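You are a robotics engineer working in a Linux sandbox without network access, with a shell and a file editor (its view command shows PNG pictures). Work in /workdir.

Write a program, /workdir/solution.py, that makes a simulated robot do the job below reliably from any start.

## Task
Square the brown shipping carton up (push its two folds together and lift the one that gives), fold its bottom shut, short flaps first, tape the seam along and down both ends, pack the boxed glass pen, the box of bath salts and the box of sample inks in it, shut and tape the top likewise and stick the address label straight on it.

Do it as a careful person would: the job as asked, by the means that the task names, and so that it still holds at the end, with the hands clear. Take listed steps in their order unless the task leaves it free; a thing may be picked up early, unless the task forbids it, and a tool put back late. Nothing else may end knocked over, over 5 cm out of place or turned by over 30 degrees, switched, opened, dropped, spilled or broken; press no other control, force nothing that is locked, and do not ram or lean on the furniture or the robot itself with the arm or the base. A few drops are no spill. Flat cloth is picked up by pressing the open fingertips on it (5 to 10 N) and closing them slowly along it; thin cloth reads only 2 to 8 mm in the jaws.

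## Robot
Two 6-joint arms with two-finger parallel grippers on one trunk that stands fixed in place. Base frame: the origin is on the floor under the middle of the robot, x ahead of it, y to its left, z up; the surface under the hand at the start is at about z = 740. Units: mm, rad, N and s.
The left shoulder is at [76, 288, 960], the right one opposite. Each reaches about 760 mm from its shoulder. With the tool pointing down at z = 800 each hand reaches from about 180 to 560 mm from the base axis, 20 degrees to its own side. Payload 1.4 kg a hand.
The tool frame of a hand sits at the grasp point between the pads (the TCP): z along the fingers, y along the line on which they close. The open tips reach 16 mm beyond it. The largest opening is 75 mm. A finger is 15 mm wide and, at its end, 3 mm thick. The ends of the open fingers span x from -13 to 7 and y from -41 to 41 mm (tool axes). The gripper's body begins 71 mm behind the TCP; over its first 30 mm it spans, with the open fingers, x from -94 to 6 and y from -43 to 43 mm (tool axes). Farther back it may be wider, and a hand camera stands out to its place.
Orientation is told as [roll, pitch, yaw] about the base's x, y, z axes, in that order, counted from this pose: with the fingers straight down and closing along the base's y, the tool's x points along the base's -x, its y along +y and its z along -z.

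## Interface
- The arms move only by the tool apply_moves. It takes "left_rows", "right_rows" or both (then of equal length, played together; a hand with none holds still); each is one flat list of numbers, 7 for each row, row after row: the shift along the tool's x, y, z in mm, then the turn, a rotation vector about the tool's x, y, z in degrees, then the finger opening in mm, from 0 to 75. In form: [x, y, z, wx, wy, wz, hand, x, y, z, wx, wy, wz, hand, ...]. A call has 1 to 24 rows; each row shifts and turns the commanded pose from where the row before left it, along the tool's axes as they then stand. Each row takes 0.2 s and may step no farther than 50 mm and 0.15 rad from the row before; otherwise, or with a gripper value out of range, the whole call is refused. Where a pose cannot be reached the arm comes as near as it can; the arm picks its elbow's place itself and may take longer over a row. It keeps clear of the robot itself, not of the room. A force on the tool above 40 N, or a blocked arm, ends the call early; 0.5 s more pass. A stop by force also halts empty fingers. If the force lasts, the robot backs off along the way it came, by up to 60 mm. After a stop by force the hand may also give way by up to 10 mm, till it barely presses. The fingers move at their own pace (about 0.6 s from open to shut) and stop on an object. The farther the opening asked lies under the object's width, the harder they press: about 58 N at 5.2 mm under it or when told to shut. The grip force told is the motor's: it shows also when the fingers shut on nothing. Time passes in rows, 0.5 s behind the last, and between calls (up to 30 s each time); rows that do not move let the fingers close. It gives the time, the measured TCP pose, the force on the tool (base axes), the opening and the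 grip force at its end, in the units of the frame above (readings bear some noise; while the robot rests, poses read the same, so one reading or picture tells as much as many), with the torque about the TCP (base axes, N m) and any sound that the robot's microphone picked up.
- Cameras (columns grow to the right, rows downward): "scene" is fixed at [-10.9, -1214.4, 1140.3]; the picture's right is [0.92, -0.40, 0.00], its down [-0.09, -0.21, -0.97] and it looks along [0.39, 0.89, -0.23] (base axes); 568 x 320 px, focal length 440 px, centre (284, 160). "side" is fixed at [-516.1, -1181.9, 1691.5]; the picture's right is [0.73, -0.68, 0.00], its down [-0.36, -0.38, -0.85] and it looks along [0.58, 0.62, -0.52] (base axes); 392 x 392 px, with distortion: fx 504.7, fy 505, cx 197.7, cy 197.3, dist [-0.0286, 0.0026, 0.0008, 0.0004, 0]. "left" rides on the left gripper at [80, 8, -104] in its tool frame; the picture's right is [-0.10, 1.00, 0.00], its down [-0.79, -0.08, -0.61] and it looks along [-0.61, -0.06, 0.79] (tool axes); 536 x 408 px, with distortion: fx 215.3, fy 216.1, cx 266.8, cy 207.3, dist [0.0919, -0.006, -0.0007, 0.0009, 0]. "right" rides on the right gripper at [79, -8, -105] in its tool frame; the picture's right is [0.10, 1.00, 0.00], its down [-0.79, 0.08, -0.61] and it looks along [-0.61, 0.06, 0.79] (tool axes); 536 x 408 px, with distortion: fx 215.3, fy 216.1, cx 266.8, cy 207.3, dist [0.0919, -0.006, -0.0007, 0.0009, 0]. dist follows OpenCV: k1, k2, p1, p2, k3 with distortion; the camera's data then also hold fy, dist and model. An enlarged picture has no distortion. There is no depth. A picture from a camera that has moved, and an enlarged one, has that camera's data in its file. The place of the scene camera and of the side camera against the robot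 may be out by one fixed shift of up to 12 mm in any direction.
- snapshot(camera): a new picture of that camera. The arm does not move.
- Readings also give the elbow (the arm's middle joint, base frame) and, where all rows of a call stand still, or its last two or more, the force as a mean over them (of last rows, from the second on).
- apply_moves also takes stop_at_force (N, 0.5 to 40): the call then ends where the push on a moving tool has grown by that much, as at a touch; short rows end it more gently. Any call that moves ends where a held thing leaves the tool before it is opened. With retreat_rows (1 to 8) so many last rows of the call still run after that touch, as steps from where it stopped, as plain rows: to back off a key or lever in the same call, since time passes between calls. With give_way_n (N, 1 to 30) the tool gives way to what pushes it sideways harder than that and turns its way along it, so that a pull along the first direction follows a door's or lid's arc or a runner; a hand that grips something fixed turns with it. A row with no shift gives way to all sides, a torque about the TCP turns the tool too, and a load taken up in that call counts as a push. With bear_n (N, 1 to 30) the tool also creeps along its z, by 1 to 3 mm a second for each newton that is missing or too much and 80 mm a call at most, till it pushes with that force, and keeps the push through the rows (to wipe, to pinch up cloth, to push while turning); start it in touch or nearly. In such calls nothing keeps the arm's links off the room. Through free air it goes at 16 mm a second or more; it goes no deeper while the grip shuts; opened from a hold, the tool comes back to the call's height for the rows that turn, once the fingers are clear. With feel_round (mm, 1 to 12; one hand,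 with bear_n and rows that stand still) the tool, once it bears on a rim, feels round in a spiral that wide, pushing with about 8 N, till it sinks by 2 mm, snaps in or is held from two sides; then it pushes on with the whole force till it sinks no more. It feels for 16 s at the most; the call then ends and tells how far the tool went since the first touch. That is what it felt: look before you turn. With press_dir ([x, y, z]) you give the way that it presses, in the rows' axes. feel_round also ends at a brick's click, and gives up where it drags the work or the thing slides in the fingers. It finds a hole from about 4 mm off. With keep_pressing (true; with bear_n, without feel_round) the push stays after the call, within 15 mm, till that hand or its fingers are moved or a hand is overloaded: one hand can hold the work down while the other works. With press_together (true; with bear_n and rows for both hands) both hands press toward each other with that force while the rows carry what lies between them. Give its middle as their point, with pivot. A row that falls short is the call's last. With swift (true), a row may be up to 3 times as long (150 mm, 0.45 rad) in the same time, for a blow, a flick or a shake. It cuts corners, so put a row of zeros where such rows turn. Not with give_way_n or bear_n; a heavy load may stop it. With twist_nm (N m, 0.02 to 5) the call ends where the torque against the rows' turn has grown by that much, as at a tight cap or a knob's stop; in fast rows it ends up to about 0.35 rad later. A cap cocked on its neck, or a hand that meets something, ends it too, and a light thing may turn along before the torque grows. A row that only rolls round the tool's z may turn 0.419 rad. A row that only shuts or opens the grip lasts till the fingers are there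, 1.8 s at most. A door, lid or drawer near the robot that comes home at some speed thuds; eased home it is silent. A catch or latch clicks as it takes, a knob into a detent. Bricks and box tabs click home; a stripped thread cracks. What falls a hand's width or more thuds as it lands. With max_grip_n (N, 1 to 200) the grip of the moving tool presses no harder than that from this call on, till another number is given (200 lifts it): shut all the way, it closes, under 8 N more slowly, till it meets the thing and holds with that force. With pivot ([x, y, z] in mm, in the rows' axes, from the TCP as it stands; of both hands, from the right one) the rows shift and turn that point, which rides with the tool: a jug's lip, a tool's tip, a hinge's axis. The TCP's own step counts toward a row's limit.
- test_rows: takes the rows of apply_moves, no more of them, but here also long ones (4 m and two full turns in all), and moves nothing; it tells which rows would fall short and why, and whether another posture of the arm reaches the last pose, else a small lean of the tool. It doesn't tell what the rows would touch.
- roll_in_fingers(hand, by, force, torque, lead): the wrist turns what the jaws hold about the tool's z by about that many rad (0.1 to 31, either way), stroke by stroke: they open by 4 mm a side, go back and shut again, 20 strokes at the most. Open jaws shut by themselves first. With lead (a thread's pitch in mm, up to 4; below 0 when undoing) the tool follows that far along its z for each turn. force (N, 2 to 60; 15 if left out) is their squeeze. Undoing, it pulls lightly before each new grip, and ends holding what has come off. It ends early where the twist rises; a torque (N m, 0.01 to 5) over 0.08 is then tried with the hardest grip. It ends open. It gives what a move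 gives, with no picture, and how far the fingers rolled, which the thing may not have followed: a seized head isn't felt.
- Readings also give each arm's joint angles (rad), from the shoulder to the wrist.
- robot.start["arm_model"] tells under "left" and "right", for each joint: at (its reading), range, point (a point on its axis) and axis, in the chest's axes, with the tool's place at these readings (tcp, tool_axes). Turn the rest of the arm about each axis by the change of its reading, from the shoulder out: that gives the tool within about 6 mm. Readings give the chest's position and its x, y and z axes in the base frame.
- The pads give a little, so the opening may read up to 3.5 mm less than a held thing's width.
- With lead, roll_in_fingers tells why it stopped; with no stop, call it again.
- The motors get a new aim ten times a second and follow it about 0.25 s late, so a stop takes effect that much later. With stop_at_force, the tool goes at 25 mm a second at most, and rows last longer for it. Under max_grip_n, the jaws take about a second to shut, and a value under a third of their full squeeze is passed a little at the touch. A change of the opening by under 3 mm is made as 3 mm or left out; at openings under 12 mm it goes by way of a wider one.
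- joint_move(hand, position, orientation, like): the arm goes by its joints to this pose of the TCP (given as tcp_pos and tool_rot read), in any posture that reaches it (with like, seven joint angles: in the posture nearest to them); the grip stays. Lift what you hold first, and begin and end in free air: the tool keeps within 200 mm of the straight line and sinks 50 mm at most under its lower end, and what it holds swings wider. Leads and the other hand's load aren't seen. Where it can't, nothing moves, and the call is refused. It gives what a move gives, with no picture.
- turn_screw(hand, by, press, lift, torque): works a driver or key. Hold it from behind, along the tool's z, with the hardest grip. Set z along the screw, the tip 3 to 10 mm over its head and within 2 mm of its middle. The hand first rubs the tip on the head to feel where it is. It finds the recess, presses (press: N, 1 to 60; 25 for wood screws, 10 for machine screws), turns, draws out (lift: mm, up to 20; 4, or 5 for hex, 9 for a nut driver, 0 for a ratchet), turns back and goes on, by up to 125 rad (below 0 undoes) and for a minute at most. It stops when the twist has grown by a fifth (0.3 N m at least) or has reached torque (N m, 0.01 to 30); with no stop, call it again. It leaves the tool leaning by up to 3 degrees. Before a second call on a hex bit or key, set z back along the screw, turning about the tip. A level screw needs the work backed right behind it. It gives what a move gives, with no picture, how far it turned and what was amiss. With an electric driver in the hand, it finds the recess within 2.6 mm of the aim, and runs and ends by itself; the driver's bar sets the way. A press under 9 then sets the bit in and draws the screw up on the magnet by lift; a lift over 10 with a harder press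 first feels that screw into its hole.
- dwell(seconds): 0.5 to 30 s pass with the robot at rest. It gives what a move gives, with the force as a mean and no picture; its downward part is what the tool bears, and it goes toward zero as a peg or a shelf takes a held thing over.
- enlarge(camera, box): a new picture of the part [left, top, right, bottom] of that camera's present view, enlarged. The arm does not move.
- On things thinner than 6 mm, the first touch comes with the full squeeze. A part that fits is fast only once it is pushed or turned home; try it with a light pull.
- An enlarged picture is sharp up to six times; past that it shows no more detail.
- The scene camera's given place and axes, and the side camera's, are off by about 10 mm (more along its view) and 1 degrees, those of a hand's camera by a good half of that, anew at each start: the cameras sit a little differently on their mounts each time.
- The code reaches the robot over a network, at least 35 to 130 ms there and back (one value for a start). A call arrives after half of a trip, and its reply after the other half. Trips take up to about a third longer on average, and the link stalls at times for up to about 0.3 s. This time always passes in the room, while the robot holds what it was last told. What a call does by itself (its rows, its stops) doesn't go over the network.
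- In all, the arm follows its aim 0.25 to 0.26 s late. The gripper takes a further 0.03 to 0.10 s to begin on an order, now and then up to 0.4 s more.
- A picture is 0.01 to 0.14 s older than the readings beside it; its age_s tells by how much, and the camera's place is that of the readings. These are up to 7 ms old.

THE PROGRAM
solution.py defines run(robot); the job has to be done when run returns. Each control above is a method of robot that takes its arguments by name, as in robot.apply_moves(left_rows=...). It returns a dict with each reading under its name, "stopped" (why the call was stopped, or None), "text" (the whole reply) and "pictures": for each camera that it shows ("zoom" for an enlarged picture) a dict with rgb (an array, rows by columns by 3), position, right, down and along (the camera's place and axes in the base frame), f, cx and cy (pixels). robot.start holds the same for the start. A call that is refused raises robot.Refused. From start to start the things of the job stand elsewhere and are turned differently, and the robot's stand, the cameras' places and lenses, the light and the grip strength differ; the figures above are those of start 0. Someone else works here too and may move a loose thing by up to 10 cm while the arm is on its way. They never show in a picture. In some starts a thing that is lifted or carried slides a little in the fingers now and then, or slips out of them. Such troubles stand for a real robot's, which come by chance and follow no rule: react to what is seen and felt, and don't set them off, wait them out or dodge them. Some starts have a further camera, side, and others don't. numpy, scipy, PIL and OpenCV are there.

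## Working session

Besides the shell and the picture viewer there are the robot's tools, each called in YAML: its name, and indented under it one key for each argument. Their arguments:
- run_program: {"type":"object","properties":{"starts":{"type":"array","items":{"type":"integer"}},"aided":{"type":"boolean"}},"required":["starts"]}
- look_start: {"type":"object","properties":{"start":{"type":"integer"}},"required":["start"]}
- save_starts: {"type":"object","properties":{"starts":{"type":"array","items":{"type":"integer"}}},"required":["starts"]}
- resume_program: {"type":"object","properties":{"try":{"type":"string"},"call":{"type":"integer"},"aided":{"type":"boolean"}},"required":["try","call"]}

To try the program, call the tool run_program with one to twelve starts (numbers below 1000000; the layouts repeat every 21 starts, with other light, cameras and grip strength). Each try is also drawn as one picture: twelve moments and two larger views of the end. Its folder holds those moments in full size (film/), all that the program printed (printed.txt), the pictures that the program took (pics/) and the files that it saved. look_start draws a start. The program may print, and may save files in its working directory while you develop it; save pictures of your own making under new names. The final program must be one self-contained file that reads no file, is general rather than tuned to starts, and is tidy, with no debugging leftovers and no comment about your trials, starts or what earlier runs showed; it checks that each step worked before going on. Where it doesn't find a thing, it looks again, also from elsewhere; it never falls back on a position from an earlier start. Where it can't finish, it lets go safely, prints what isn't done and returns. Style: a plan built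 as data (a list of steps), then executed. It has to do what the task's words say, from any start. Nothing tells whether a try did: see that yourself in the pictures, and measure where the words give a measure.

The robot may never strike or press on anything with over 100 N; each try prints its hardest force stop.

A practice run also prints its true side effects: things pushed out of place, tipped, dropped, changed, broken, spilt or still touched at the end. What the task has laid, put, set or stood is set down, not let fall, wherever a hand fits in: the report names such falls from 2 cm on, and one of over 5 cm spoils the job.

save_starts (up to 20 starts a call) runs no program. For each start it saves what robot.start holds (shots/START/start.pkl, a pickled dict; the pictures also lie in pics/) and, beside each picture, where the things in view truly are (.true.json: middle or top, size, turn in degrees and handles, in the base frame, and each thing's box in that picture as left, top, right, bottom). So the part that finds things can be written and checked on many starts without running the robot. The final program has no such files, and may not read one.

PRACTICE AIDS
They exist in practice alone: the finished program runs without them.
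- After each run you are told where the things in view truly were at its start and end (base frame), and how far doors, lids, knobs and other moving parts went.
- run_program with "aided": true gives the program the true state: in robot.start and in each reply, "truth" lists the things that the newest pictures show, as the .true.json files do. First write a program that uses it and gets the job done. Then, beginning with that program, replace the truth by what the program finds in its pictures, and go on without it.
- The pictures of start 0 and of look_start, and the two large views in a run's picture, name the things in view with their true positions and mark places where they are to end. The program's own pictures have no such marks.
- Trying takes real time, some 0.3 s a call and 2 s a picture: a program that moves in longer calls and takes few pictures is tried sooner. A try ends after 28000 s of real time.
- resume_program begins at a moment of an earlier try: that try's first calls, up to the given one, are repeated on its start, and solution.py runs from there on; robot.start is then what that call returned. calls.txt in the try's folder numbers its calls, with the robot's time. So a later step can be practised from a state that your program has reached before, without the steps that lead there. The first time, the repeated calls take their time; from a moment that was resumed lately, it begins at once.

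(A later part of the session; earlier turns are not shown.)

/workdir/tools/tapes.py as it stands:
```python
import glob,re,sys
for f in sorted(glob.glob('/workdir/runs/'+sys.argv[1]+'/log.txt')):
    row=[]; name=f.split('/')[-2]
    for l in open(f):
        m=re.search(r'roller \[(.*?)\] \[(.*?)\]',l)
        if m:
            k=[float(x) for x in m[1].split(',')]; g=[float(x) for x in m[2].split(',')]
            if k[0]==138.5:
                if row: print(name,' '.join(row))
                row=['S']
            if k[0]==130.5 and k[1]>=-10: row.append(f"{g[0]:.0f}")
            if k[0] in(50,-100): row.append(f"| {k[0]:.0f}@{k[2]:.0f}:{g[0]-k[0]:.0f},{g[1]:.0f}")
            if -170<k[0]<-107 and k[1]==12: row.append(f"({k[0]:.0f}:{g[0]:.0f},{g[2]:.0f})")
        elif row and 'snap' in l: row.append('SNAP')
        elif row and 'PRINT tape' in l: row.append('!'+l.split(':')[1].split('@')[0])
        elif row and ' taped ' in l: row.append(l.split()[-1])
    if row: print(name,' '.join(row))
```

run_program:
  starts: [38,39,40,56,24,25]
  aided: true

```text
start 38: the program ran to its end; ended at 1860 s after 1135 calls; force stops 0; side effects: none; picture: runs/086_start38/film.png
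truly, at the start (base frame, mm): brown shipping carton middle [412.0, -225.0, 742.0], turned -85.0 degrees; boxed glass pen middle [305.0, 75.0, 756.0], turned -91.0 degrees; brown shipping carton inside top [362.0, -229.0, 818.0], turned -85.0 degrees; box of bath salts middle [408.0, 25.0, 760.0], turned -70.0 degrees; box of sample inks middle [555.0, 118.0, 762.0], turned -104.0 degrees; address label middle [586.0, -68.0, 815.0], turned -67.0 degrees; brown shipping carton front bottom flap middle [318.0, -233.0, 742.0], turned to 0.0 degrees (shut 90.0, open 0.0); brown shipping carton back bottom flap middle [331.0, -383.0, 751.0], turned to 0.0 degrees (shut 90.0, open 0.0); brown shipping carton back wall middle [425.0, -374.0, 751.0], turned to 178.0 degrees (shut 90.0, open 0.0); brown shipping carton left bottom flap middle [319.0, -193.0, 748.0], turned to 0.0 degrees (shut 90.0, open 0.0); brown shipping carton left wall middle [408.0, -185.0, 748.0], turned to 2.0 degrees (shut 90.0, open 0.0); brown shipping carton right bottom flap middle [339.0, -422.0, 744.0], turned to -0.0 degrees (shut 90.0, open 0.0); brown shipping carton right wall middle [428.0, -415.0, 744.0], turned to 2.0 degrees (shut 90.0, open 0.0); brown shipping carton front top flap middle [505.0, -217.0, 742.0], turned to 0.0 degrees (shut 90.0, open 0.0); brown shipping carton back top flap middle [518.0, -366.0, 751.0], turned to 0.0 degrees (shut 90.0, open 0.0); brown shipping carton left top flap middle [498.0, -177.0, 748.0], turned to 0.0 degrees (shut 90.0, open 0.0)
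truly, at the end (base frame, mm): brown shipping carton middle [421.0, -201.0, 797.0], turned -48.0 degrees; boxed glass pen middle [397.0, -221.0, 764.0], turned 133.0 degrees; brown shipping carton inside top [364.0, -252.0, 748.0], turned -48.0 degrees; box of bath salts middle [353.0, -262.0, 767.0], turned -47.0 degrees; address label middle [341.0, -258.0, 855.0], turned -138.0 degrees; brown shipping carton back top flap middle [333.0, -276.0, 853.0], turned to 90.3 degrees (shut 90.0, open 0.0); brown shipping carton back wall middle [305.0, -302.0, 797.0], turned to 89.1 degrees (shut 90.0, open 0.0); brown shipping carton right top flap middle [416.0, -309.0, 849.0], turned to 90.3 degrees (shut 90.0, open 0.0); brown shipping carton front top flap middle [392.0, -226.0, 853.0], turned to 90.2 degrees (shut 90.0, open 0.0); brown shipping carton left top flap middle [310.0, -193.0, 849.0], turned to 90.0 degrees (shut 90.0, open 0.0); brown shipping carton right wall middle [441.0, -338.0, 797.0], turned to 90.9 degrees (shut 90.0, open 0.0); brown shipping carton back bottom flap middle [333.0, -276.0, 742.0], turned to 90.0 degrees (shut 90.0, open 0.0); brown shipping carton right bottom flap middle [416.0, -309.0, 745.0], turned to 89.7 degrees (shut 90.0, open 0.0); brown shipping carton left wall middle [285.0, -164.0, 797.0], turned to 90.9 degrees (shut 90.0, open 0.0); brown shipping carton left bottom flap middle [310.0, -193.0, 745.0], turned to 89.7 degrees (shut 90.0, open 0.0); brown shipping carton front bottom flap middle [392.0, -226.0, 742.0], turned to 90.0 degrees (shut 90.0, open 0.0)
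truly, parts that move: brown shipping carton front bottom flap turns from 90 (shut) to 0 (open) degrees: 0 at the start, 0 to 90.3 on the way, 90 at the end; brown shipping carton back bottom flap turns from 90 (shut) to 0 (open) degrees: 0 at the start, 0 to 90.3 on the way, 90 at the end; brown shipping carton back wall turns from 90 (shut) to 0 (open) degrees: 178 at the start, 45 to 178 on the way, 89.1 at the end; brown shipping carton left bottom flap turns from 90 (shut) to 0 (open) degrees: 0 at the start, 0 to 146.3 on the way, 89.7 at the end; brown shipping carton left wall turns from 90 (shut) to 0 (open) degrees: 2 at the start, 2 to 135 on the way, 90.9 at the end; brown shipping carton right bottom flap turns from 90 (shut) to 0 (open) degrees: -0 at the start, -0 to 150 on the way, 89.7 at the end; brown shipping carton right wall turns from 90 (shut) to 0 (open) degrees: 2 at the start, 2 to 135 on the way, 90.9 at the end; brown shipping carton front top flap turns from 90 (shut) to 0 (open) degrees: 0 at the start, -0.4 to 90.3 on the way, 90.2 at the end
move the goods out of the way: a hand has lost what it held
tape the bottom: the tape does not stick
Done.

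start 39: the program ran to its end; ended at 1451 s after 903 calls; force stops 0; side effects: none; picture: runs/086_start39/film.png
truly, at the start (base frame, mm): boxed glass pen middle [382.0, 198.0, 756.0], turned 86.0 degrees; brown shipping carton inside top [425.0, -175.0, 818.0], turned -90.0 degrees; box of bath salts middle [492.0, 219.0, 760.0], turned -48.0 degrees; box of sample inks middle [358.0, -7.0, 762.0], turned -144.0 degrees; address label middle [600.0, 70.0, 815.0], turned -90.0 degrees; brown shipping carton left bottom flap middle [385.0, -135.0, 748.0], turned to 0.0 degrees (shut 90.0, open 0.0); brown shipping carton front bottom flap middle [381.0, -175.0, 742.0], turned to 0.0 degrees (shut 90.0, open 0.0); brown shipping carton back bottom flap middle [381.0, -325.0, 751.0], turned to 0.0 degrees (shut 90.0, open 0.0); brown shipping carton left wall middle [475.0, -135.0, 748.0], turned to 2.0 degrees (shut 90.0, open 0.0); brown shipping carton right bottom flap middle [385.0, -365.0, 744.0], turned to -0.0 degrees (shut 90.0, open 0.0); brown shipping carton back wall middle [475.0, -325.0, 751.0], turned to 178.0 degrees (shut 90.0, open 0.0); brown shipping carton left top flap middle [565.0, -135.0, 748.0], turned to 0.0 degrees (shut 90.0, open 0.0); brown shipping carton right wall middle [475.0, -365.0, 744.0], turned to 2.0 degrees (shut 90.0, open 0.0); brown shipping carton front top flap middle [569.0, -175.0, 742.0], turned to 0.0 degrees (shut 90.0, open 0.0); brown shipping carton back top flap middle [569.0, -325.0, 751.0], turned to 0.0 degrees (shut 90.0, open 0.0); label feeder middle [626.0, 70.0, 777.0], turned -90.0 degrees
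truly, at the end (base frame, mm): brown shipping carton middle [509.0, -120.0, 797.0], turned -49.0 degrees; boxed glass pen middle [490.0, -141.0, 764.0], turned 129.0 degrees; brown shipping carton inside top [451.0, -170.0, 748.0], turned -49.0 degrees; box of bath salts middle [444.0, -182.0, 767.0], turned 131.0 degrees; box of sample inks middle [438.0, -185.0, 810.0], turned -139.0 degrees; address label middle [431.0, -176.0, 855.0], turned -138.0 degrees; brown shipping carton back top flap middle [421.0, -195.0, 853.0], turned to 90.3 degrees (shut 90.0, open 0.0); brown shipping carton back wall middle [392.0, -220.0, 797.0], turned to 89.4 degrees (shut 90.0, open 0.0); brown shipping carton right top flap middle [503.0, -229.0, 849.0], turned to 90.6 degrees (shut 90.0, open 0.0); brown shipping carton left top flap middle [398.0, -111.0, 849.0], turned to 90.0 degrees (shut 90.0, open 0.0); brown shipping carton right wall middle [527.0, -258.0, 797.0], turned to 90.6 degrees (shut 90.0, open 0.0); brown shipping carton front top flap middle [480.0, -145.0, 853.0], turned to 90.2 degrees (shut 90.0, open 0.0); brown shipping carton back bottom flap middle [421.0, -195.0, 742.0], turned to 90.0 degrees (shut 90.0, open 0.0); brown shipping carton right bottom flap middle [503.0, -229.0, 745.0], turned to 89.7 degrees (shut 90.0, open 0.0); brown shipping carton left wall middle [373.0, -82.0, 797.0], turned to 90.6 degrees (shut 90.0, open 0.0); red tape gun middle [486.0, -591.0, 769.0], turned 11.0 degrees
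truly, parts that move: brown shipping carton left bottom flap turns from 90 (shut) to 0 (open) degrees: 0 at the start, 0 to 143.8 on the way, 89.7 at the end; brown shipping carton front bottom flap turns from 90 (shut) to 0 (open) degrees: 0 at the start, 0 to 90.4 on the way, 90 at the end; brown shipping carton back bottom flap turns from 90 (shut) to 0 (open) degrees: 0 at the start, 0 to 90.3 on the way, 90 at the end; brown shipping carton left wall turns from 90 (shut) to 0 (open) degrees: 2 at the start, 2 to 135 on the way, 90.6 at the end; brown shipping carton right bottom flap turns from 90 (shut) to 0 (open) degrees: -0 at the start, -0 to 151.2 on the way, 89.7 at the end; brown shipping carton back wall turns from 90 (shut) to 0 (open) degrees: 178 at the start, 45 to 178 on the way, 89.4 at the end; brown shipping carton left top flap turns from 90 (shut) to 0 (open) degrees: 0 at the start, 0 to 146.5 on the way, 90 at the end; brown shipping carton right wall turns from 90 (shut) to 0 (open) degrees: 2 at the start, 2 to 135 on the way, 90.6 at the end
Done.

start 40: the program ran to its end; ended at 1640 s after 984 calls; force stops 0; side effects: none; picture: runs/086_start40/film.png
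truly, at the start (base frame, mm): brown shipping carton middle [402.0, -219.0, 742.0], turned -105.0 degrees; boxed glass pen middle [249.0, 150.0, 756.0], turned -78.0 degrees; brown shipping carton inside top [354.0, -206.0, 818.0], turned -105.0 degrees; box of bath salts middle [404.0, 171.0, 760.0], turned 9.0 degrees; box of sample inks middle [353.0, -24.0, 762.0], turned -8.0 degrees; address label middle [500.0, 20.0, 815.0], turned -90.0 degrees; brown shipping carton front bottom flap middle [311.0, -194.0, 742.0], turned to 0.0 degrees (shut 90.0, open 0.0); brown shipping carton left bottom flap middle [326.0, -157.0, 748.0], turned to 0.0 degrees (shut 90.0, open 0.0); brown shipping carton left wall middle [412.0, -180.0, 748.0], turned to 2.0 degrees (shut 90.0, open 0.0); brown shipping carton back bottom flap middle [271.0, -339.0, 751.0], turned to 0.0 degrees (shut 90.0, open 0.0); brown shipping carton back wall middle [362.0, -364.0, 751.0], turned to 178.0 degrees (shut 90.0, open 0.0); brown shipping carton right bottom flap middle [264.0, -378.0, 744.0], turned to -0.0 degrees (shut 90.0, open 0.0); label feeder middle [526.0, 20.0, 777.0], turned -90.0 degrees; brown shipping carton right wall middle [351.0, -403.0, 744.0], turned to 2.0 degrees (shut 90.0, open 0.0); brown shipping carton left top flap middle [499.0, -204.0, 748.0], turned to 0.0 degrees (shut 90.0, open 0.0); brown shipping carton front top flap middle [492.0, -244.0, 742.0], turned to 0.0 degrees (shut 90.0, open 0.0)
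truly, at the end (base frame, mm): brown shipping carton middle [484.0, -134.0, 797.0], turned -50.0 degrees; boxed glass pen middle [461.0, -151.0, 764.0], turned 128.0 degrees; brown shipping carton inside top [425.0, -184.0, 748.0], turned -50.0 degrees; box of bath salts middle [410.0, -197.0, 767.0], turned 130.0 degrees; box of sample inks middle [412.0, -199.0, 810.0], turned 40.0 degrees; address label middle [405.0, -186.0, 855.0], turned -140.0 degrees; brown shipping carton back top flap middle [395.0, -208.0, 853.0], turned to 90.3 degrees (shut 90.0, open 0.0); brown shipping carton back wall middle [366.0, -233.0, 797.0], turned to 89.4 degrees (shut 90.0, open 0.0); brown shipping carton right top flap middle [476.0, -243.0, 848.0], turned to 91.1 degrees (shut 90.0, open 0.0); brown shipping carton left top flap middle [373.0, -124.0, 849.0], turned to 90.5 degrees (shut 90.0, open 0.0); brown shipping carton right wall middle [500.0, -273.0, 797.0], turned to 90.6 degrees (shut 90.0, open 0.0); brown shipping carton front top flap middle [455.0, -159.0, 853.0], turned to 90.3 degrees (shut 90.0, open 0.0); brown shipping carton back bottom flap middle [395.0, -208.0, 742.0], turned to 90.0 degrees (shut 90.0, open 0.0); brown shipping carton right bottom flap middle [476.0, -243.0, 745.0], turned to 89.7 degrees (shut 90.0, open 0.0); brown shipping carton left wall middle [349.0, -95.0, 797.0], turned to 90.6 degrees (shut 90.0, open 0.0); red tape gun middle [387.0, -646.0, 769.0], turned 11.0 degrees
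truly, parts that move: brown shipping carton front bottom flap turns from 90 (shut) to 0 (open) degrees: 0 at the start, -0.5 to 90.4 on the way, 90 at the end; brown shipping carton left bottom flap turns from 90 (shut) to 0 (open) degrees: 0 at the start, 0 to 146.5 on the way, 89.7 at the end; brown shipping carton left wall turns from 90 (shut) to 0 (open) degrees: 2 at the start, 2 to 135 on the way, 90.6 at the end; brown shipping carton back bottom flap turns from 90 (shut) to 0 (open) degrees: 0 at the start, -0.5 to 90.3 on the way, 90 at the end; brown shipping carton back wall turns from 90 (shut) to 0 (open) degrees: 178 at the start, 45 to 178 on the way, 89.4 at the end; brown shipping carton right bottom flap turns from 90 (shut) to 0 (open) degrees: -0 at the start, -0 to 150.1 on the way, 89.7 at the end; brown shipping carton right wall turns from 90 (shut) to 0 (open) degrees: 2 at the start, 2 to 135 on the way, 90.6 at the end; brown shipping carton left top flap turns from 90 (shut) to 0 (open) degrees: 0 at the start, 0 to 149.4 on the way, 90.5 at the end
Done.

start 56: the program ran to its end; ended at 1567 s after 923 calls; force stops 0; side effects: none; picture: runs/086_start56/film.png
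truly, at the start (base frame, mm): brown shipping carton middle [372.0, -91.0, 742.0], turned -76.0 degrees; boxed glass pen middle [349.0, 91.0, 756.0], turned -11.0 degrees; brown shipping carton inside top [324.0, -103.0, 818.0], turned -76.0 degrees; box of bath salts middle [282.0, 339.0, 760.0], turned -42.0 degrees; box of sample inks middle [408.0, 230.0, 762.0], turned -75.0 degrees; address label middle [527.0, 111.0, 815.0], turned -100.0 degrees; brown shipping carton left bottom flap middle [275.0, -74.0, 748.0], turned to 0.0 degrees (shut 90.0, open 0.0); brown shipping carton left wall middle [362.0, -52.0, 748.0], turned to 2.0 degrees (shut 90.0, open 0.0); brown shipping carton front bottom flap middle [281.0, -113.0, 742.0], turned to 0.0 degrees (shut 90.0, open 0.0); brown shipping carton left top flap middle [450.0, -31.0, 748.0], turned to 0.0 degrees (shut 90.0, open 0.0); brown shipping carton front top flap middle [463.0, -69.0, 742.0], turned to 0.0 degrees (shut 90.0, open 0.0); brown shipping carton back bottom flap middle [316.0, -259.0, 751.0], turned to 0.0 degrees (shut 90.0, open 0.0); brown shipping carton back wall middle [407.0, -237.0, 751.0], turned to 178.0 degrees (shut 90.0, open 0.0); brown shipping carton right bottom flap middle [329.0, -297.0, 744.0], turned to -0.0 degrees (shut 90.0, open 0.0); brown shipping carton right wall middle [417.0, -276.0, 744.0], turned to 2.0 degrees (shut 90.0, open 0.0); brown shipping carton back top flap middle [498.0, -215.0, 751.0], turned to 0.0 degrees (shut 90.0, open 0.0)
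truly, at the end (base frame, mm): brown shipping carton middle [500.0, -121.0, 797.0], turned -50.0 degrees; boxed glass pen middle [480.0, -140.0, 764.0], turned -48.0 degrees; brown shipping carton inside top [442.0, -170.0, 748.0], turned -50.0 degrees; box of bath salts middle [432.0, -181.0, 767.0], turned -50.0 degrees; box of sample inks middle [430.0, -185.0, 810.0], turned 41.0 degrees; address label middle [421.0, -173.0, 855.0], turned -140.0 degrees; brown shipping carton back top flap middle [412.0, -195.0, 853.0], turned to 90.3 degrees (shut 90.0, open 0.0); brown shipping carton back wall middle [383.0, -220.0, 797.0], turned to 90.1 degrees (shut 90.0, open 0.0); red tape gun middle [416.0, -467.0, 769.0], turned 16.0 degrees; brown shipping carton right top flap middle [492.0, -231.0, 849.0], turned to 90.3 degrees (shut 90.0, open 0.0); brown shipping carton left top flap middle [391.0, -110.0, 849.0], turned to 90.0 degrees (shut 90.0, open 0.0); brown shipping carton right wall middle [517.0, -260.0, 797.0], turned to 89.9 degrees (shut 90.0, open 0.0); brown shipping carton front top flap middle [471.0, -146.0, 853.0], turned to 90.2 degrees (shut 90.0, open 0.0); brown shipping carton back bottom flap middle [412.0, -195.0, 742.0], turned to 90.0 degrees (shut 90.0, open 0.0); brown shipping carton left wall middle [366.0, -81.0, 797.0], turned to 89.9 degrees (shut 90.0, open 0.0); label feeder middle [552.0, 106.0, 777.0], turned -100.0 degrees
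truly, parts that move: brown shipping carton left bottom flap turns from 90 (shut) to 0 (open) degrees: 0 at the start, 0 to 141.7 on the way, 89.7 at the end; brown shipping carton left wall turns from 90 (shut) to 0 (open) degrees: 2 at the start, 2 to 135 on the way, 89.9 at the end; brown shipping carton front bottom flap turns from 90 (shut) to 0 (open) degrees: 0 at the start, 0 to 90.3 on the way, 90 at the end; brown shipping carton left top flap turns from 90 (shut) to 0 (open) degrees: 0 at the start, 0 to 145 on the way, 90 at the end; brown shipping carton front top flap turns from 90 (shut) to 0 (open) degrees: 0 at the start, -0.1 to 90.3 on the way, 90.2 at the end; brown shipping carton back bottom flap turns from 90 (shut) to 0 (open) degrees: 0 at the start, 0 to 90.3 on the way, 90 at the end; brown shipping carton back wall turns from 90 (shut) to 0 (open) degrees: 178 at the start, 45 to 178 on the way, 90.1 at the end; brown shipping carton right bottom flap turns from 90 (shut) to 0 (open) degrees: -0 at the start, -0 to 152.3 on the way, 89.7 at the end
pack the pen: the pen no longer lies as the grasp needs it
Done.

start 24: the program ran to its end; ended at 1515 s after 912 calls; force stops 0; side effects: none; picture: runs/086_start24/film.png
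truly, at the start (base frame, mm): brown shipping carton middle [526.0, -77.0, 742.0], turned -98.0 degrees; boxed glass pen middle [348.0, 189.0, 756.0], turned -84.0 degrees; brown shipping carton inside top [477.0, -71.0, 818.0], turned -98.0 degrees; box of bath salts middle [451.0, 241.0, 760.0], turned 109.0 degrees; box of sample inks middle [539.0, 208.0, 762.0], turned 90.0 degrees; address label middle [657.0, 123.0, 815.0], turned -100.0 degrees; brown shipping carton front bottom flap middle [433.0, -65.0, 742.0], turned to 0.0 degrees (shut 90.0, open 0.0); brown shipping carton left bottom flap middle [442.0, -26.0, 748.0], turned to 0.0 degrees (shut 90.0, open 0.0); brown shipping carton back bottom flap middle [414.0, -214.0, 751.0], turned to 0.0 degrees (shut 90.0, open 0.0); brown shipping carton right bottom flap middle [412.0, -254.0, 744.0], turned to -0.0 degrees (shut 90.0, open 0.0); brown shipping carton left wall middle [531.0, -38.0, 748.0], turned to 2.0 degrees (shut 90.0, open 0.0); brown shipping carton back wall middle [507.0, -226.0, 751.0], turned to 178.0 degrees (shut 90.0, open 0.0); brown shipping carton right wall middle [501.0, -266.0, 744.0], turned to 2.0 degrees (shut 90.0, open 0.0); brown shipping carton left top flap middle [621.0, -49.0, 748.0], turned to 0.0 degrees (shut 90.0, open 0.0); brown shipping carton front top flap middle [619.0, -90.0, 742.0], turned to 0.0 degrees (shut 90.0, open 0.0); brown shipping carton back top flap middle [600.0, -238.0, 751.0], turned to 0.0 degrees (shut 90.0, open 0.0)
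truly, at the end (base frame, mm): brown shipping carton middle [508.0, -114.0, 797.0], turned -47.0 degrees; boxed glass pen middle [486.0, -134.0, 764.0], turned 132.0 degrees; brown shipping carton inside top [452.0, -166.0, 748.0], turned -47.0 degrees; box of bath salts middle [440.0, -183.0, 767.0], turned -48.0 degrees; box of sample inks middle [441.0, -181.0, 810.0], turned 42.0 degrees; address label middle [431.0, -173.0, 855.0], turned -137.0 degrees; brown shipping carton back top flap middle [423.0, -192.0, 853.0], turned to 90.3 degrees (shut 90.0, open 0.0); brown shipping carton back wall middle [395.0, -218.0, 797.0], turned to 89.6 degrees (shut 90.0, open 0.0); brown shipping carton right top flap middle [505.0, -223.0, 848.0], turned to 91.0 degrees (shut 90.0, open 0.0); brown shipping carton left top flap middle [397.0, -109.0, 849.0], turned to 90.3 degrees (shut 90.0, open 0.0); brown shipping carton front top flap middle [480.0, -140.0, 853.0], turned to 90.3 degrees (shut 90.0, open 0.0); brown shipping carton right wall middle [531.0, -251.0, 797.0], turned to 90.4 degrees (shut 90.0, open 0.0); brown shipping carton back bottom flap middle [423.0, -192.0, 742.0], turned to 90.0 degrees (shut 90.0, open 0.0); red tape gun middle [492.0, -539.0, 769.0], turned -1.0 degrees; brown shipping carton left wall middle [371.0, -81.0, 797.0], turned to 90.4 degrees (shut 90.0, open 0.0); brown shipping carton left bottom flap middle [397.0, -109.0, 745.0], turned to 89.7 degrees (shut 90.0, open 0.0)
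truly, parts that move: brown shipping carton front bottom flap turns from 90 (shut) to 0 (open) degrees: 0 at the start, 0 to 90.4 on the way, 90 at the end; brown shipping carton left bottom flap turns from 90 (shut) to 0 (open) degrees: 0 at the start, 0 to 146.9 on the way, 89.7 at the end; brown shipping carton back bottom flap turns from 90 (shut) to 0 (open) degrees: 0 at the start, 0 to 90.3 on the way, 90 at the end; brown shipping carton right bottom flap turns from 90 (shut) to 0 (open) degrees: -0 at the start, -0 to 150.6 on the way, 89.7 at the end; brown shipping carton left wall turns from 90 (shut) to 0 (open) degrees: 2 at the start, 2 to 135 on the way, 90.4 at the end; brown shipping carton back wall turns from 90 (shut) to 0 (open) degrees: 178 at the start, 45 to 178 on the way, 89.6 at the end; brown shipping carton right wall turns from 90 (shut) to 0 (open) degrees: 2 at the start, 2 to 135 on the way, 90.4 at the end; brown shipping carton left top flap turns from 90 (shut) to 0 (open) degrees: 0 at the start, 0 to 148.1 on the way, 90.3 at the end
Done.

start 25: the program ran to its end; ended at 1505 s after 905 calls; force stops 0; side effects: none; picture: runs/086_start25/film.png
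truly, at the start (base frame, mm): brown shipping carton middle [353.0, -154.0, 742.0], turned -77.0 degrees; boxed glass pen middle [313.0, 116.0, 756.0], turned 73.0 degrees; brown shipping carton inside top [305.0, -165.0, 818.0], turned -77.0 degrees; box of bath salts middle [478.0, 219.0, 760.0], turned -14.0 degrees; box of sample inks middle [436.0, 91.0, 762.0], turned -161.0 degrees; address label middle [581.0, 65.0, 815.0], turned -85.0 degrees; brown shipping carton left wall middle [344.0, -115.0, 748.0], turned to 2.0 degrees (shut 90.0, open 0.0); brown shipping carton left bottom flap middle [257.0, -135.0, 748.0], turned to 0.0 degrees (shut 90.0, open 0.0); brown shipping carton front bottom flap middle [262.0, -175.0, 742.0], turned to 0.0 degrees (shut 90.0, open 0.0); brown shipping carton left top flap middle [432.0, -95.0, 748.0], turned to 0.0 degrees (shut 90.0, open 0.0); brown shipping carton front top flap middle [445.0, -134.0, 742.0], turned to 0.0 degrees (shut 90.0, open 0.0); brown shipping carton back wall middle [386.0, -301.0, 751.0], turned to 178.0 degrees (shut 90.0, open 0.0); brown shipping carton back bottom flap middle [295.0, -321.0, 751.0], turned to 0.0 degrees (shut 90.0, open 0.0); brown shipping carton back top flap middle [478.0, -280.0, 751.0], turned to 0.0 degrees (shut 90.0, open 0.0); brown shipping carton right wall middle [395.0, -340.0, 744.0], turned to 2.0 degrees (shut 90.0, open 0.0); brown shipping carton right bottom flap middle [307.0, -359.0, 744.0], turned to -0.0 degrees (shut 90.0, open 0.0)
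truly, at the end (base frame, mm): brown shipping carton middle [500.0, -121.0, 797.0], turned -49.0 degrees; boxed glass pen middle [477.0, -139.0, 764.0], turned -50.0 degrees; brown shipping carton inside top [442.0, -171.0, 748.0], turned -49.0 degrees; box of bath salts middle [431.0, -181.0, 767.0], turned 131.0 degrees; box of sample inks middle [430.0, -185.0, 810.0], turned 40.0 degrees; address label middle [420.0, -174.0, 855.0], turned -140.0 degrees; brown shipping carton back top flap middle [413.0, -197.0, 853.0], turned to 90.3 degrees (shut 90.0, open 0.0); brown shipping carton back wall middle [384.0, -221.0, 797.0], turned to 90.2 degrees (shut 90.0, open 0.0); brown shipping carton right top flap middle [493.0, -231.0, 849.0], turned to 90.0 degrees (shut 90.0, open 0.0); brown shipping carton left top flap middle [391.0, -112.0, 849.0], turned to 90.0 degrees (shut 90.0, open 0.0); brown shipping carton right wall middle [518.0, -260.0, 797.0], turned to 89.8 degrees (shut 90.0, open 0.0); brown shipping carton front top flap middle [471.0, -146.0, 853.0], turned to 90.2 degrees (shut 90.0, open 0.0); brown shipping carton back bottom flap middle [413.0, -197.0, 742.0], turned to 90.0 degrees (shut 90.0, open 0.0); brown shipping carton right bottom flap middle [493.0, -231.0, 745.0], turned to 89.7 degrees (shut 90.0, open 0.0); brown shipping carton left wall middle [366.0, -83.0, 797.0], turned to 89.8 degrees (shut 90.0, open 0.0); red tape gun middle [529.0, -564.0, 769.0], turned 25.0 degrees
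truly, parts that move: brown shipping carton left wall turns from 90 (shut) to 0 (open) degrees: 2 at the start, 2 to 135 on the way, 89.8 at the end; brown shipping carton left bottom flap turns from 90 (shut) to 0 (open) degrees: 0 at the start, 0 to 141.1 on the way, 89.7 at the end; brown shipping carton front bottom flap turns from 90 (shut) to 0 (open) degrees: 0 at the start, 0 to 90.3 on the way, 90 at the end; brown shipping carton left top flap turns from 90 (shut) to 0 (open) degrees: 0 at the start, 0 to 141.2 on the way, 90 at the end; brown shipping carton front top flap turns from 90 (shut) to 0 (open) degrees: 0 at the start, -0.1 to 90.3 on the way, 90.2 at the end; brown shipping carton back wall turns from 90 (shut) to 0 (open) degrees: 178 at the start, 45 to 178 on the way, 90.2 at the end; brown shipping carton back bottom flap turns from 90 (shut) to 0 (open) degrees: 0 at the start, 0 to 90.3 on the way, 90 at the end; brown shipping carton back top flap turns from 90 (shut) to 0 (open) degrees: 0 at the start, 0 to 90.3 on the way, 90.3 at the end
Done.
```

```bash
cd /workdir; for r in runs/086_*; do echo "== $r"; grep -h "PRINT\|BAD\|AID\|IMPATIENT\|FAILED\|labelled\|leant\|taped" $r/log.txt | cut -c1-250; done; python3 tools/tapes.py '086_*'
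```

```text
== runs/086_start24
388 704s   taped True
810 1356s   taped True
883 1479s   labelled True {'name': 'address label', 'centre': [431.0, -173.0, 855.0], 'size': [76.0, 114.0, 0.0], 'yaw': -137.0, 'tilt': 0, 'foot_top_z': [854.0, 855.0], 'n': 883}
912 1515s PRINT Done.
== runs/086_start25
389 698s   taped True
801 1339s   taped True
880 1466s   labelled True {'name': 'address label', 'centre': [420.0, -174.0, 855.0], 'size': [76.0, 114.0, 0.0], 'yaw': -140.0, 'tilt': 0, 'foot_top_z': [855.0, 855.0], 'n': 880}
905 1505s PRINT Done.
== runs/086_start38
88 193s PRINT move the goods out of the way: a hand has lost what it held @ clear_goods>move_goods>move>take>straight>play
430 756s PRINT tape the bottom: the tape does not stick @ tape>tape>stick
459 795s   taped False
558 948s   taped True
1013 1654s   taped True
1108 1825s   labelled True {'name': 'address label', 'centre': [341.0, -258.0, 855.0], 'size': [76.0, 114.0, 0.0], 'yaw': -138.0, 'tilt': 0, 'foot_top_z': [854.0, 855.0], 'n': 1108}
1135 1860s PRINT Done.
== runs/086_start39
389 671s   taped True
798 1286s   taped True
879 1421s   labelled True {'name': 'address label', 'centre': [431.0, -176.0, 855.0], 'size': [76.0, 114.0, 0.0], 'yaw': -138.0, 'tilt': 0, 'foot_top_z': [855.0, 855.0], 'n': 879}
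903 1451s PRINT Done.
== runs/086_start40
413 735s   taped True
884 1484s   taped True
956 1605s   labelled True {'name': 'address label', 'centre': [405.0, -186.0, 855.0], 'size': [76.0, 114.0, 0.0], 'yaw': -140.0, 'tilt': 0, 'foot_top_z': [855.0, 855.0], 'n': 956}
984 1640s PRINT Done.
== runs/086_start56
360 676s   taped True
455 854s   relook 0 pen [254.9 -47.1] 90 err [10.5 -3.5  0.8] 0.8 tilt 0 BAD
460 858s PRINT pack the pen: the pen no longer lies as the grasp needs it @ pack>take>hover>first
824 1401s   taped True
901 1530s   labelled True {'name': 'address label', 'centre': [421.0, -173.0, 855.0], 'size': [76.0, 114.0, 0.0], 'yaw': -140.0, 'tilt': 0, 'foot_top_z': [854.0, 855.0], 'n': 901}
923 1567s PRINT Done.
086_start24 S 127 126 82 | 50@70:-5,3 | -100@40:-4,6 (-108:-114,14) (-113:-119,14) (-118:-138,-5) SNAP True
086_start24 S 127 127 75 | 50@70:-5,2 | -100@40:-8,6 (-108:-131,1) SNAP True
086_start25 S 126 123 78 | 50@70:-7,1 | -100@40:-8,5 (-108:-133,-4) SNAP True
086_start25 S 126 125 122 86 | 50@70:-2,2 | -100@40:-7,5 (-108:-120,13) (-113:-137,-4) SNAP True
086_start38 S 123 115 | 50@70:-4,1 | -100@40:-6,6 (-108:-122,10) (-113:-140,-6) ! the tape does not stick  SNAP False
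086_start38 S 117 116 | 50@70:-6,-1 | -100@40:-8,5 (-108:-123,12) (-113:-141,1) SNAP True
086_start38 S 126 119 | 50@70:-7,-2 | -100@40:-7,3 (-108:-128,4) (-113:-139,-5) SNAP True
086_start39 S 124 123 113 | 50@60:-5,4 | -100@30:-8,6 (-108:-122,10) (-113:-137,-9) SNAP True
086_start39 S 125 118 | 50@70:-7,-1 | -100@40:-7,4 (-108:-131,1) SNAP True
086_start40 S 122 120 92 | 50@70:-8,0 | -100@40:-8,4 (-108:-130,6) (-113:-139,-5) SNAP True
086_start40 S 124 123 99 | 50@70:-7,-0 | -100@40:-10,6 (-108:-131,3) (-113:-139,-6) SNAP True
086_start56 S 124 116 | 50@70:-7,2 | -100@40:-9,6 (-108:-132,-3) SNAP True
086_start56 S 125 120 112 | 50@70:-5,4 | -100@40:-7,5 (-108:-129,3) (-113:-137,-10) SNAP True
```

View /workdir/runs/086_start38/film.png

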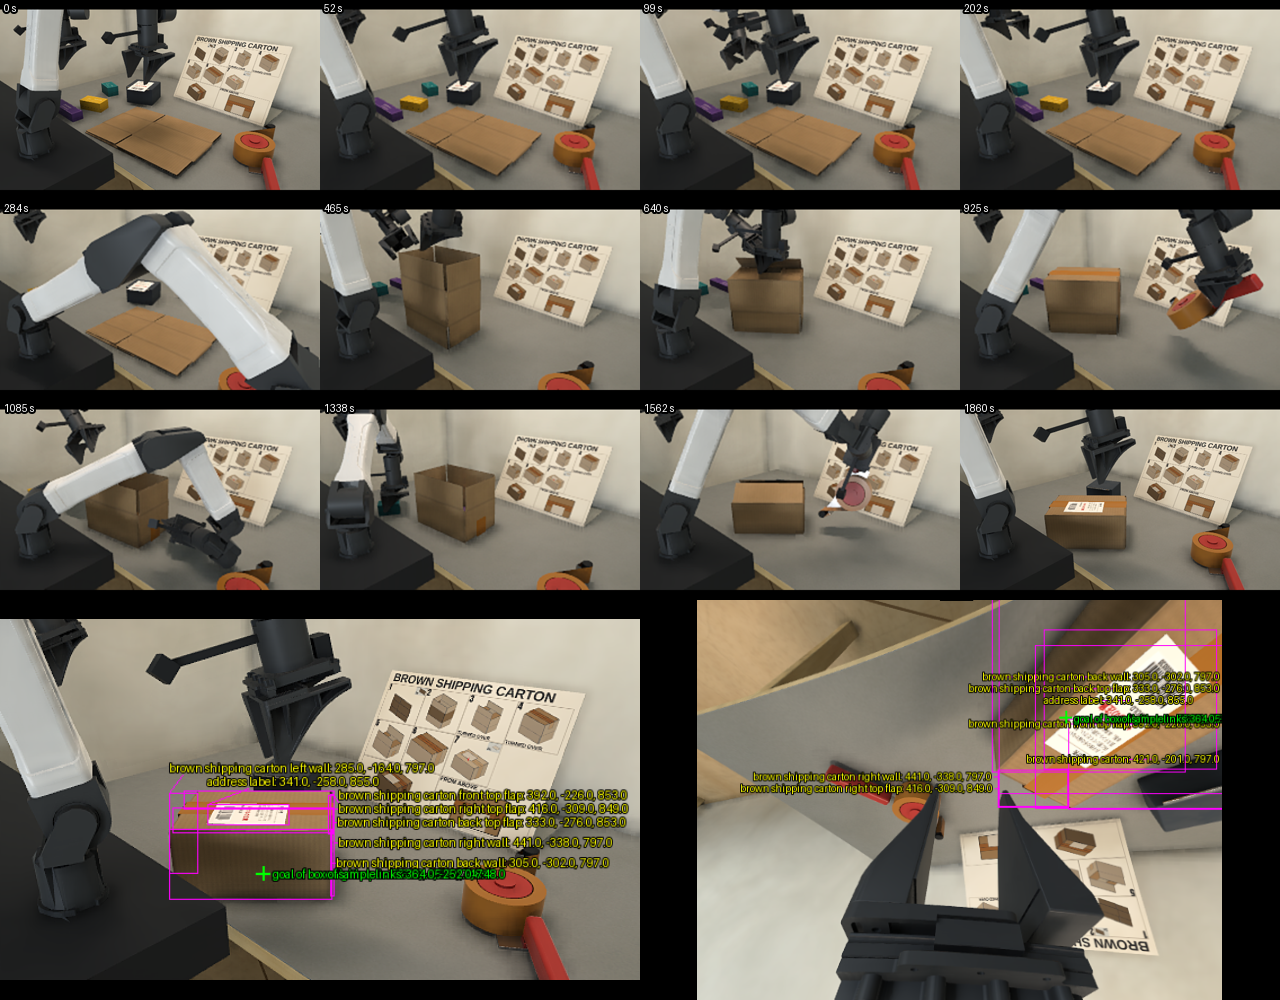

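```bash
cd /workdir; awk '$1>=415 && $1<=460' runs/086_start38/log.txt | cut -c1-200; echo; grep -h -A9 "roller \[-11[38].0, 12" runs/086_start39/log.txt | cut -c1-150 | head -24
```

```text
418 737s   >>  ['heard: rip, rip, rip, rip']
418 737s   . roller [-100.0, 12.0, 40.0, -0.9, -6.0] [-105.5, 6.1, 9.7] l[-2.7  0.7 -1.8] r[1.3 3.4 1.1] | [422.6, -169.6, 38.3] up-1.00 c90.9 [90,91,90,90] [1,0,0,0]
423 744s   . arrived l[1.8 1.1 3.1] r[1.2 3.7 1. ] | [422.6, -169.5, 38.3] up-1.00 c90.9 [90,91,90,90] [1,0,0,0]
424 746s   . braced l[-0.   4.7 -7.4] r[1.3 4.  1.8] | [422.6, -169.5, 38.3] up-1.00 c90.9 [90,91,90,90] [1,0,0,0]
425 747s   . roller [-108.0, 12.0, 40.0, -1.8, -4.5] [-122.3, 12.3, 10.2] l[-0.   4.7 -7.4] r[0.3 9.1 4.9] | [422.6, -169.5, 38.3] up-1.00 c90.9 [90,91,90,90] [1,0,0,0]
426 748s   . roller [-113.0, 12.0, 40.0, -1.8, -4.5] [-140.3, 11.0, -5.5] l[-0.2  4.6 -7.3] r[-4.7 14.7 -7. ] | [422.6, -169.5, 38.3] up-1.00 c90.9 [90,91,90,90] [1,0,0,0]
427 749s   >>  ['heard: rip']
427 749s   . roller [-130.5, -8.0, 40.0, 1.0, 0.0] [-134.8, 6.1, -7.2] l[-0.2  4.6 -7.3] r[3.4 1.9 5.1] | [422.6, -169.5, 38.3] up-1.00 c90.9 [90,91,90,90] [1,0,0,0]
428 751s   . roller [-130.5, -16.0, 40.0, 5.0, 0.0] [-131.6, 4.6, -11.1] l[-0.2  4.6 -7.3] r[3.3 0.6 7.3] | [422.6, -169.5, 38.3] up-1.00 c90.9 [90,91,90,90] [1,0,0,0]
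429 754s   . roller [-130.5, -16.0, 40.0, 6.5, 0.0] [-130.3, 3.3, -10.7] l[-0.3  4.8 -7.4] r[ 3.1 -0.2  7.1] | [423.1, -169.7, 38.3] up-1.00 c90.9 [90,91,90,90] [1,0,0,0]
430 756s   . roller [-130.5, -16.0, 40.0, 8.0, 0.0] [-120.4, -3.0, -8.7] l[-0.3  4.8 -7.4] r[ 4.9 -5.2  4.1] | [429.1, -177.4, 40.2] up-1.00 c90.9 [90,91,90,90] [1,0,0,0]
430 756s PRINT tape the bottom: the tape does not stick @ tape>tape>stick
438 769s   >>  ['heard: snap']
440 773s   grasp tape gun [ 2.7 -0.6 -1.2] [-0.1 -2.  -0.2] w 21.9 true-old [ 4.4  1.6 -2. ] 1
447 780s   relook 1 tape gun [ 295.6 -684.2] 27 err [-2.7  0.5  2.4] 0.5 tilt 0 
451 787s   seen [454.9, -204.2, 43.8] up-1.00 c90.6 [90,90,90,90] [2,0,0,1] cpu1
451 787s   true [454.2, -204.7, 44.0] up-1.00 c90.9 [90,91,90,90] [1,0,0,0] 
459 795s   taped False

357 621s   . roller [-113.0, 12.0, 30.0, -1.8, -4.5] [-137.0, 8.1, -8.7] l[-2.1  4.1 -6.8] r[-7.1 12.1 -8.9] | [436.5, -163.7, 38.3] up-1.00 c90.7 [90
358 623s   . roller [-130.5, -8.0, 30.0, 1.0, 0.0] [-134.7, 2.9, -9.7] l[-2.1  4.1 -6.8] r[-0.2  1.   2.5] | [436.5, -163.7, 38.3] up-1.00 c90.7 [90,9
359 625s   >>  ['heard: rip']
359 625s   . roller [-130.5, -16.0, 30.0, 5.0, 0.0] [-131.6, 2.0, -14.8] l[-2.1  4.1 -6.8] r[ 1.5 -0.5  4.2] | [436.5, -163.8, 38.2] up-1.00 c90.7 [90
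360 627s   >>  ['heard: rip']
360 627s   . roller [-130.5, -48.0, 30.0, 5.0, 0.0] [-131.8, 2.4, -46.2] l[-2.1  4.1 -6.8] r[ 1.3 -0.2  4.7] | [436.5, -163.8, 38.2] up-1.00 c90.7 [90
361 629s   . roller [-130.5, -48.0, 46.0, 3.0, 0.0] [-132.5, 6.2, -44.4] l[-2.1  4.1 -6.8] r[1.7 0.5 5.9] | [436.6, -163.8, 38.3] up-1.00 c90.7 [90,92
362 630s   >>  ['heard: snap']
362 630s   . roller [-132.4, -48.0, 52.0, 3.0, 0.0] [-133.9, 6.0, -43.8] l[-2.1  4.1 -6.8] r[0.9 1.8 5.1] | [436.6, -163.8, 38.3] up-1.00 c90.7 [90,92
363 631s   . roller [-140.4, -48.0, 52.0, 0.0, 0.0] [-142.5, 7.3, -45.7] l[-2.2  4.  -6.7] r[2.1 2.4 3.6] | [436.6, -163.8, 38.3] up-1.00 c90.7 [90,92
```

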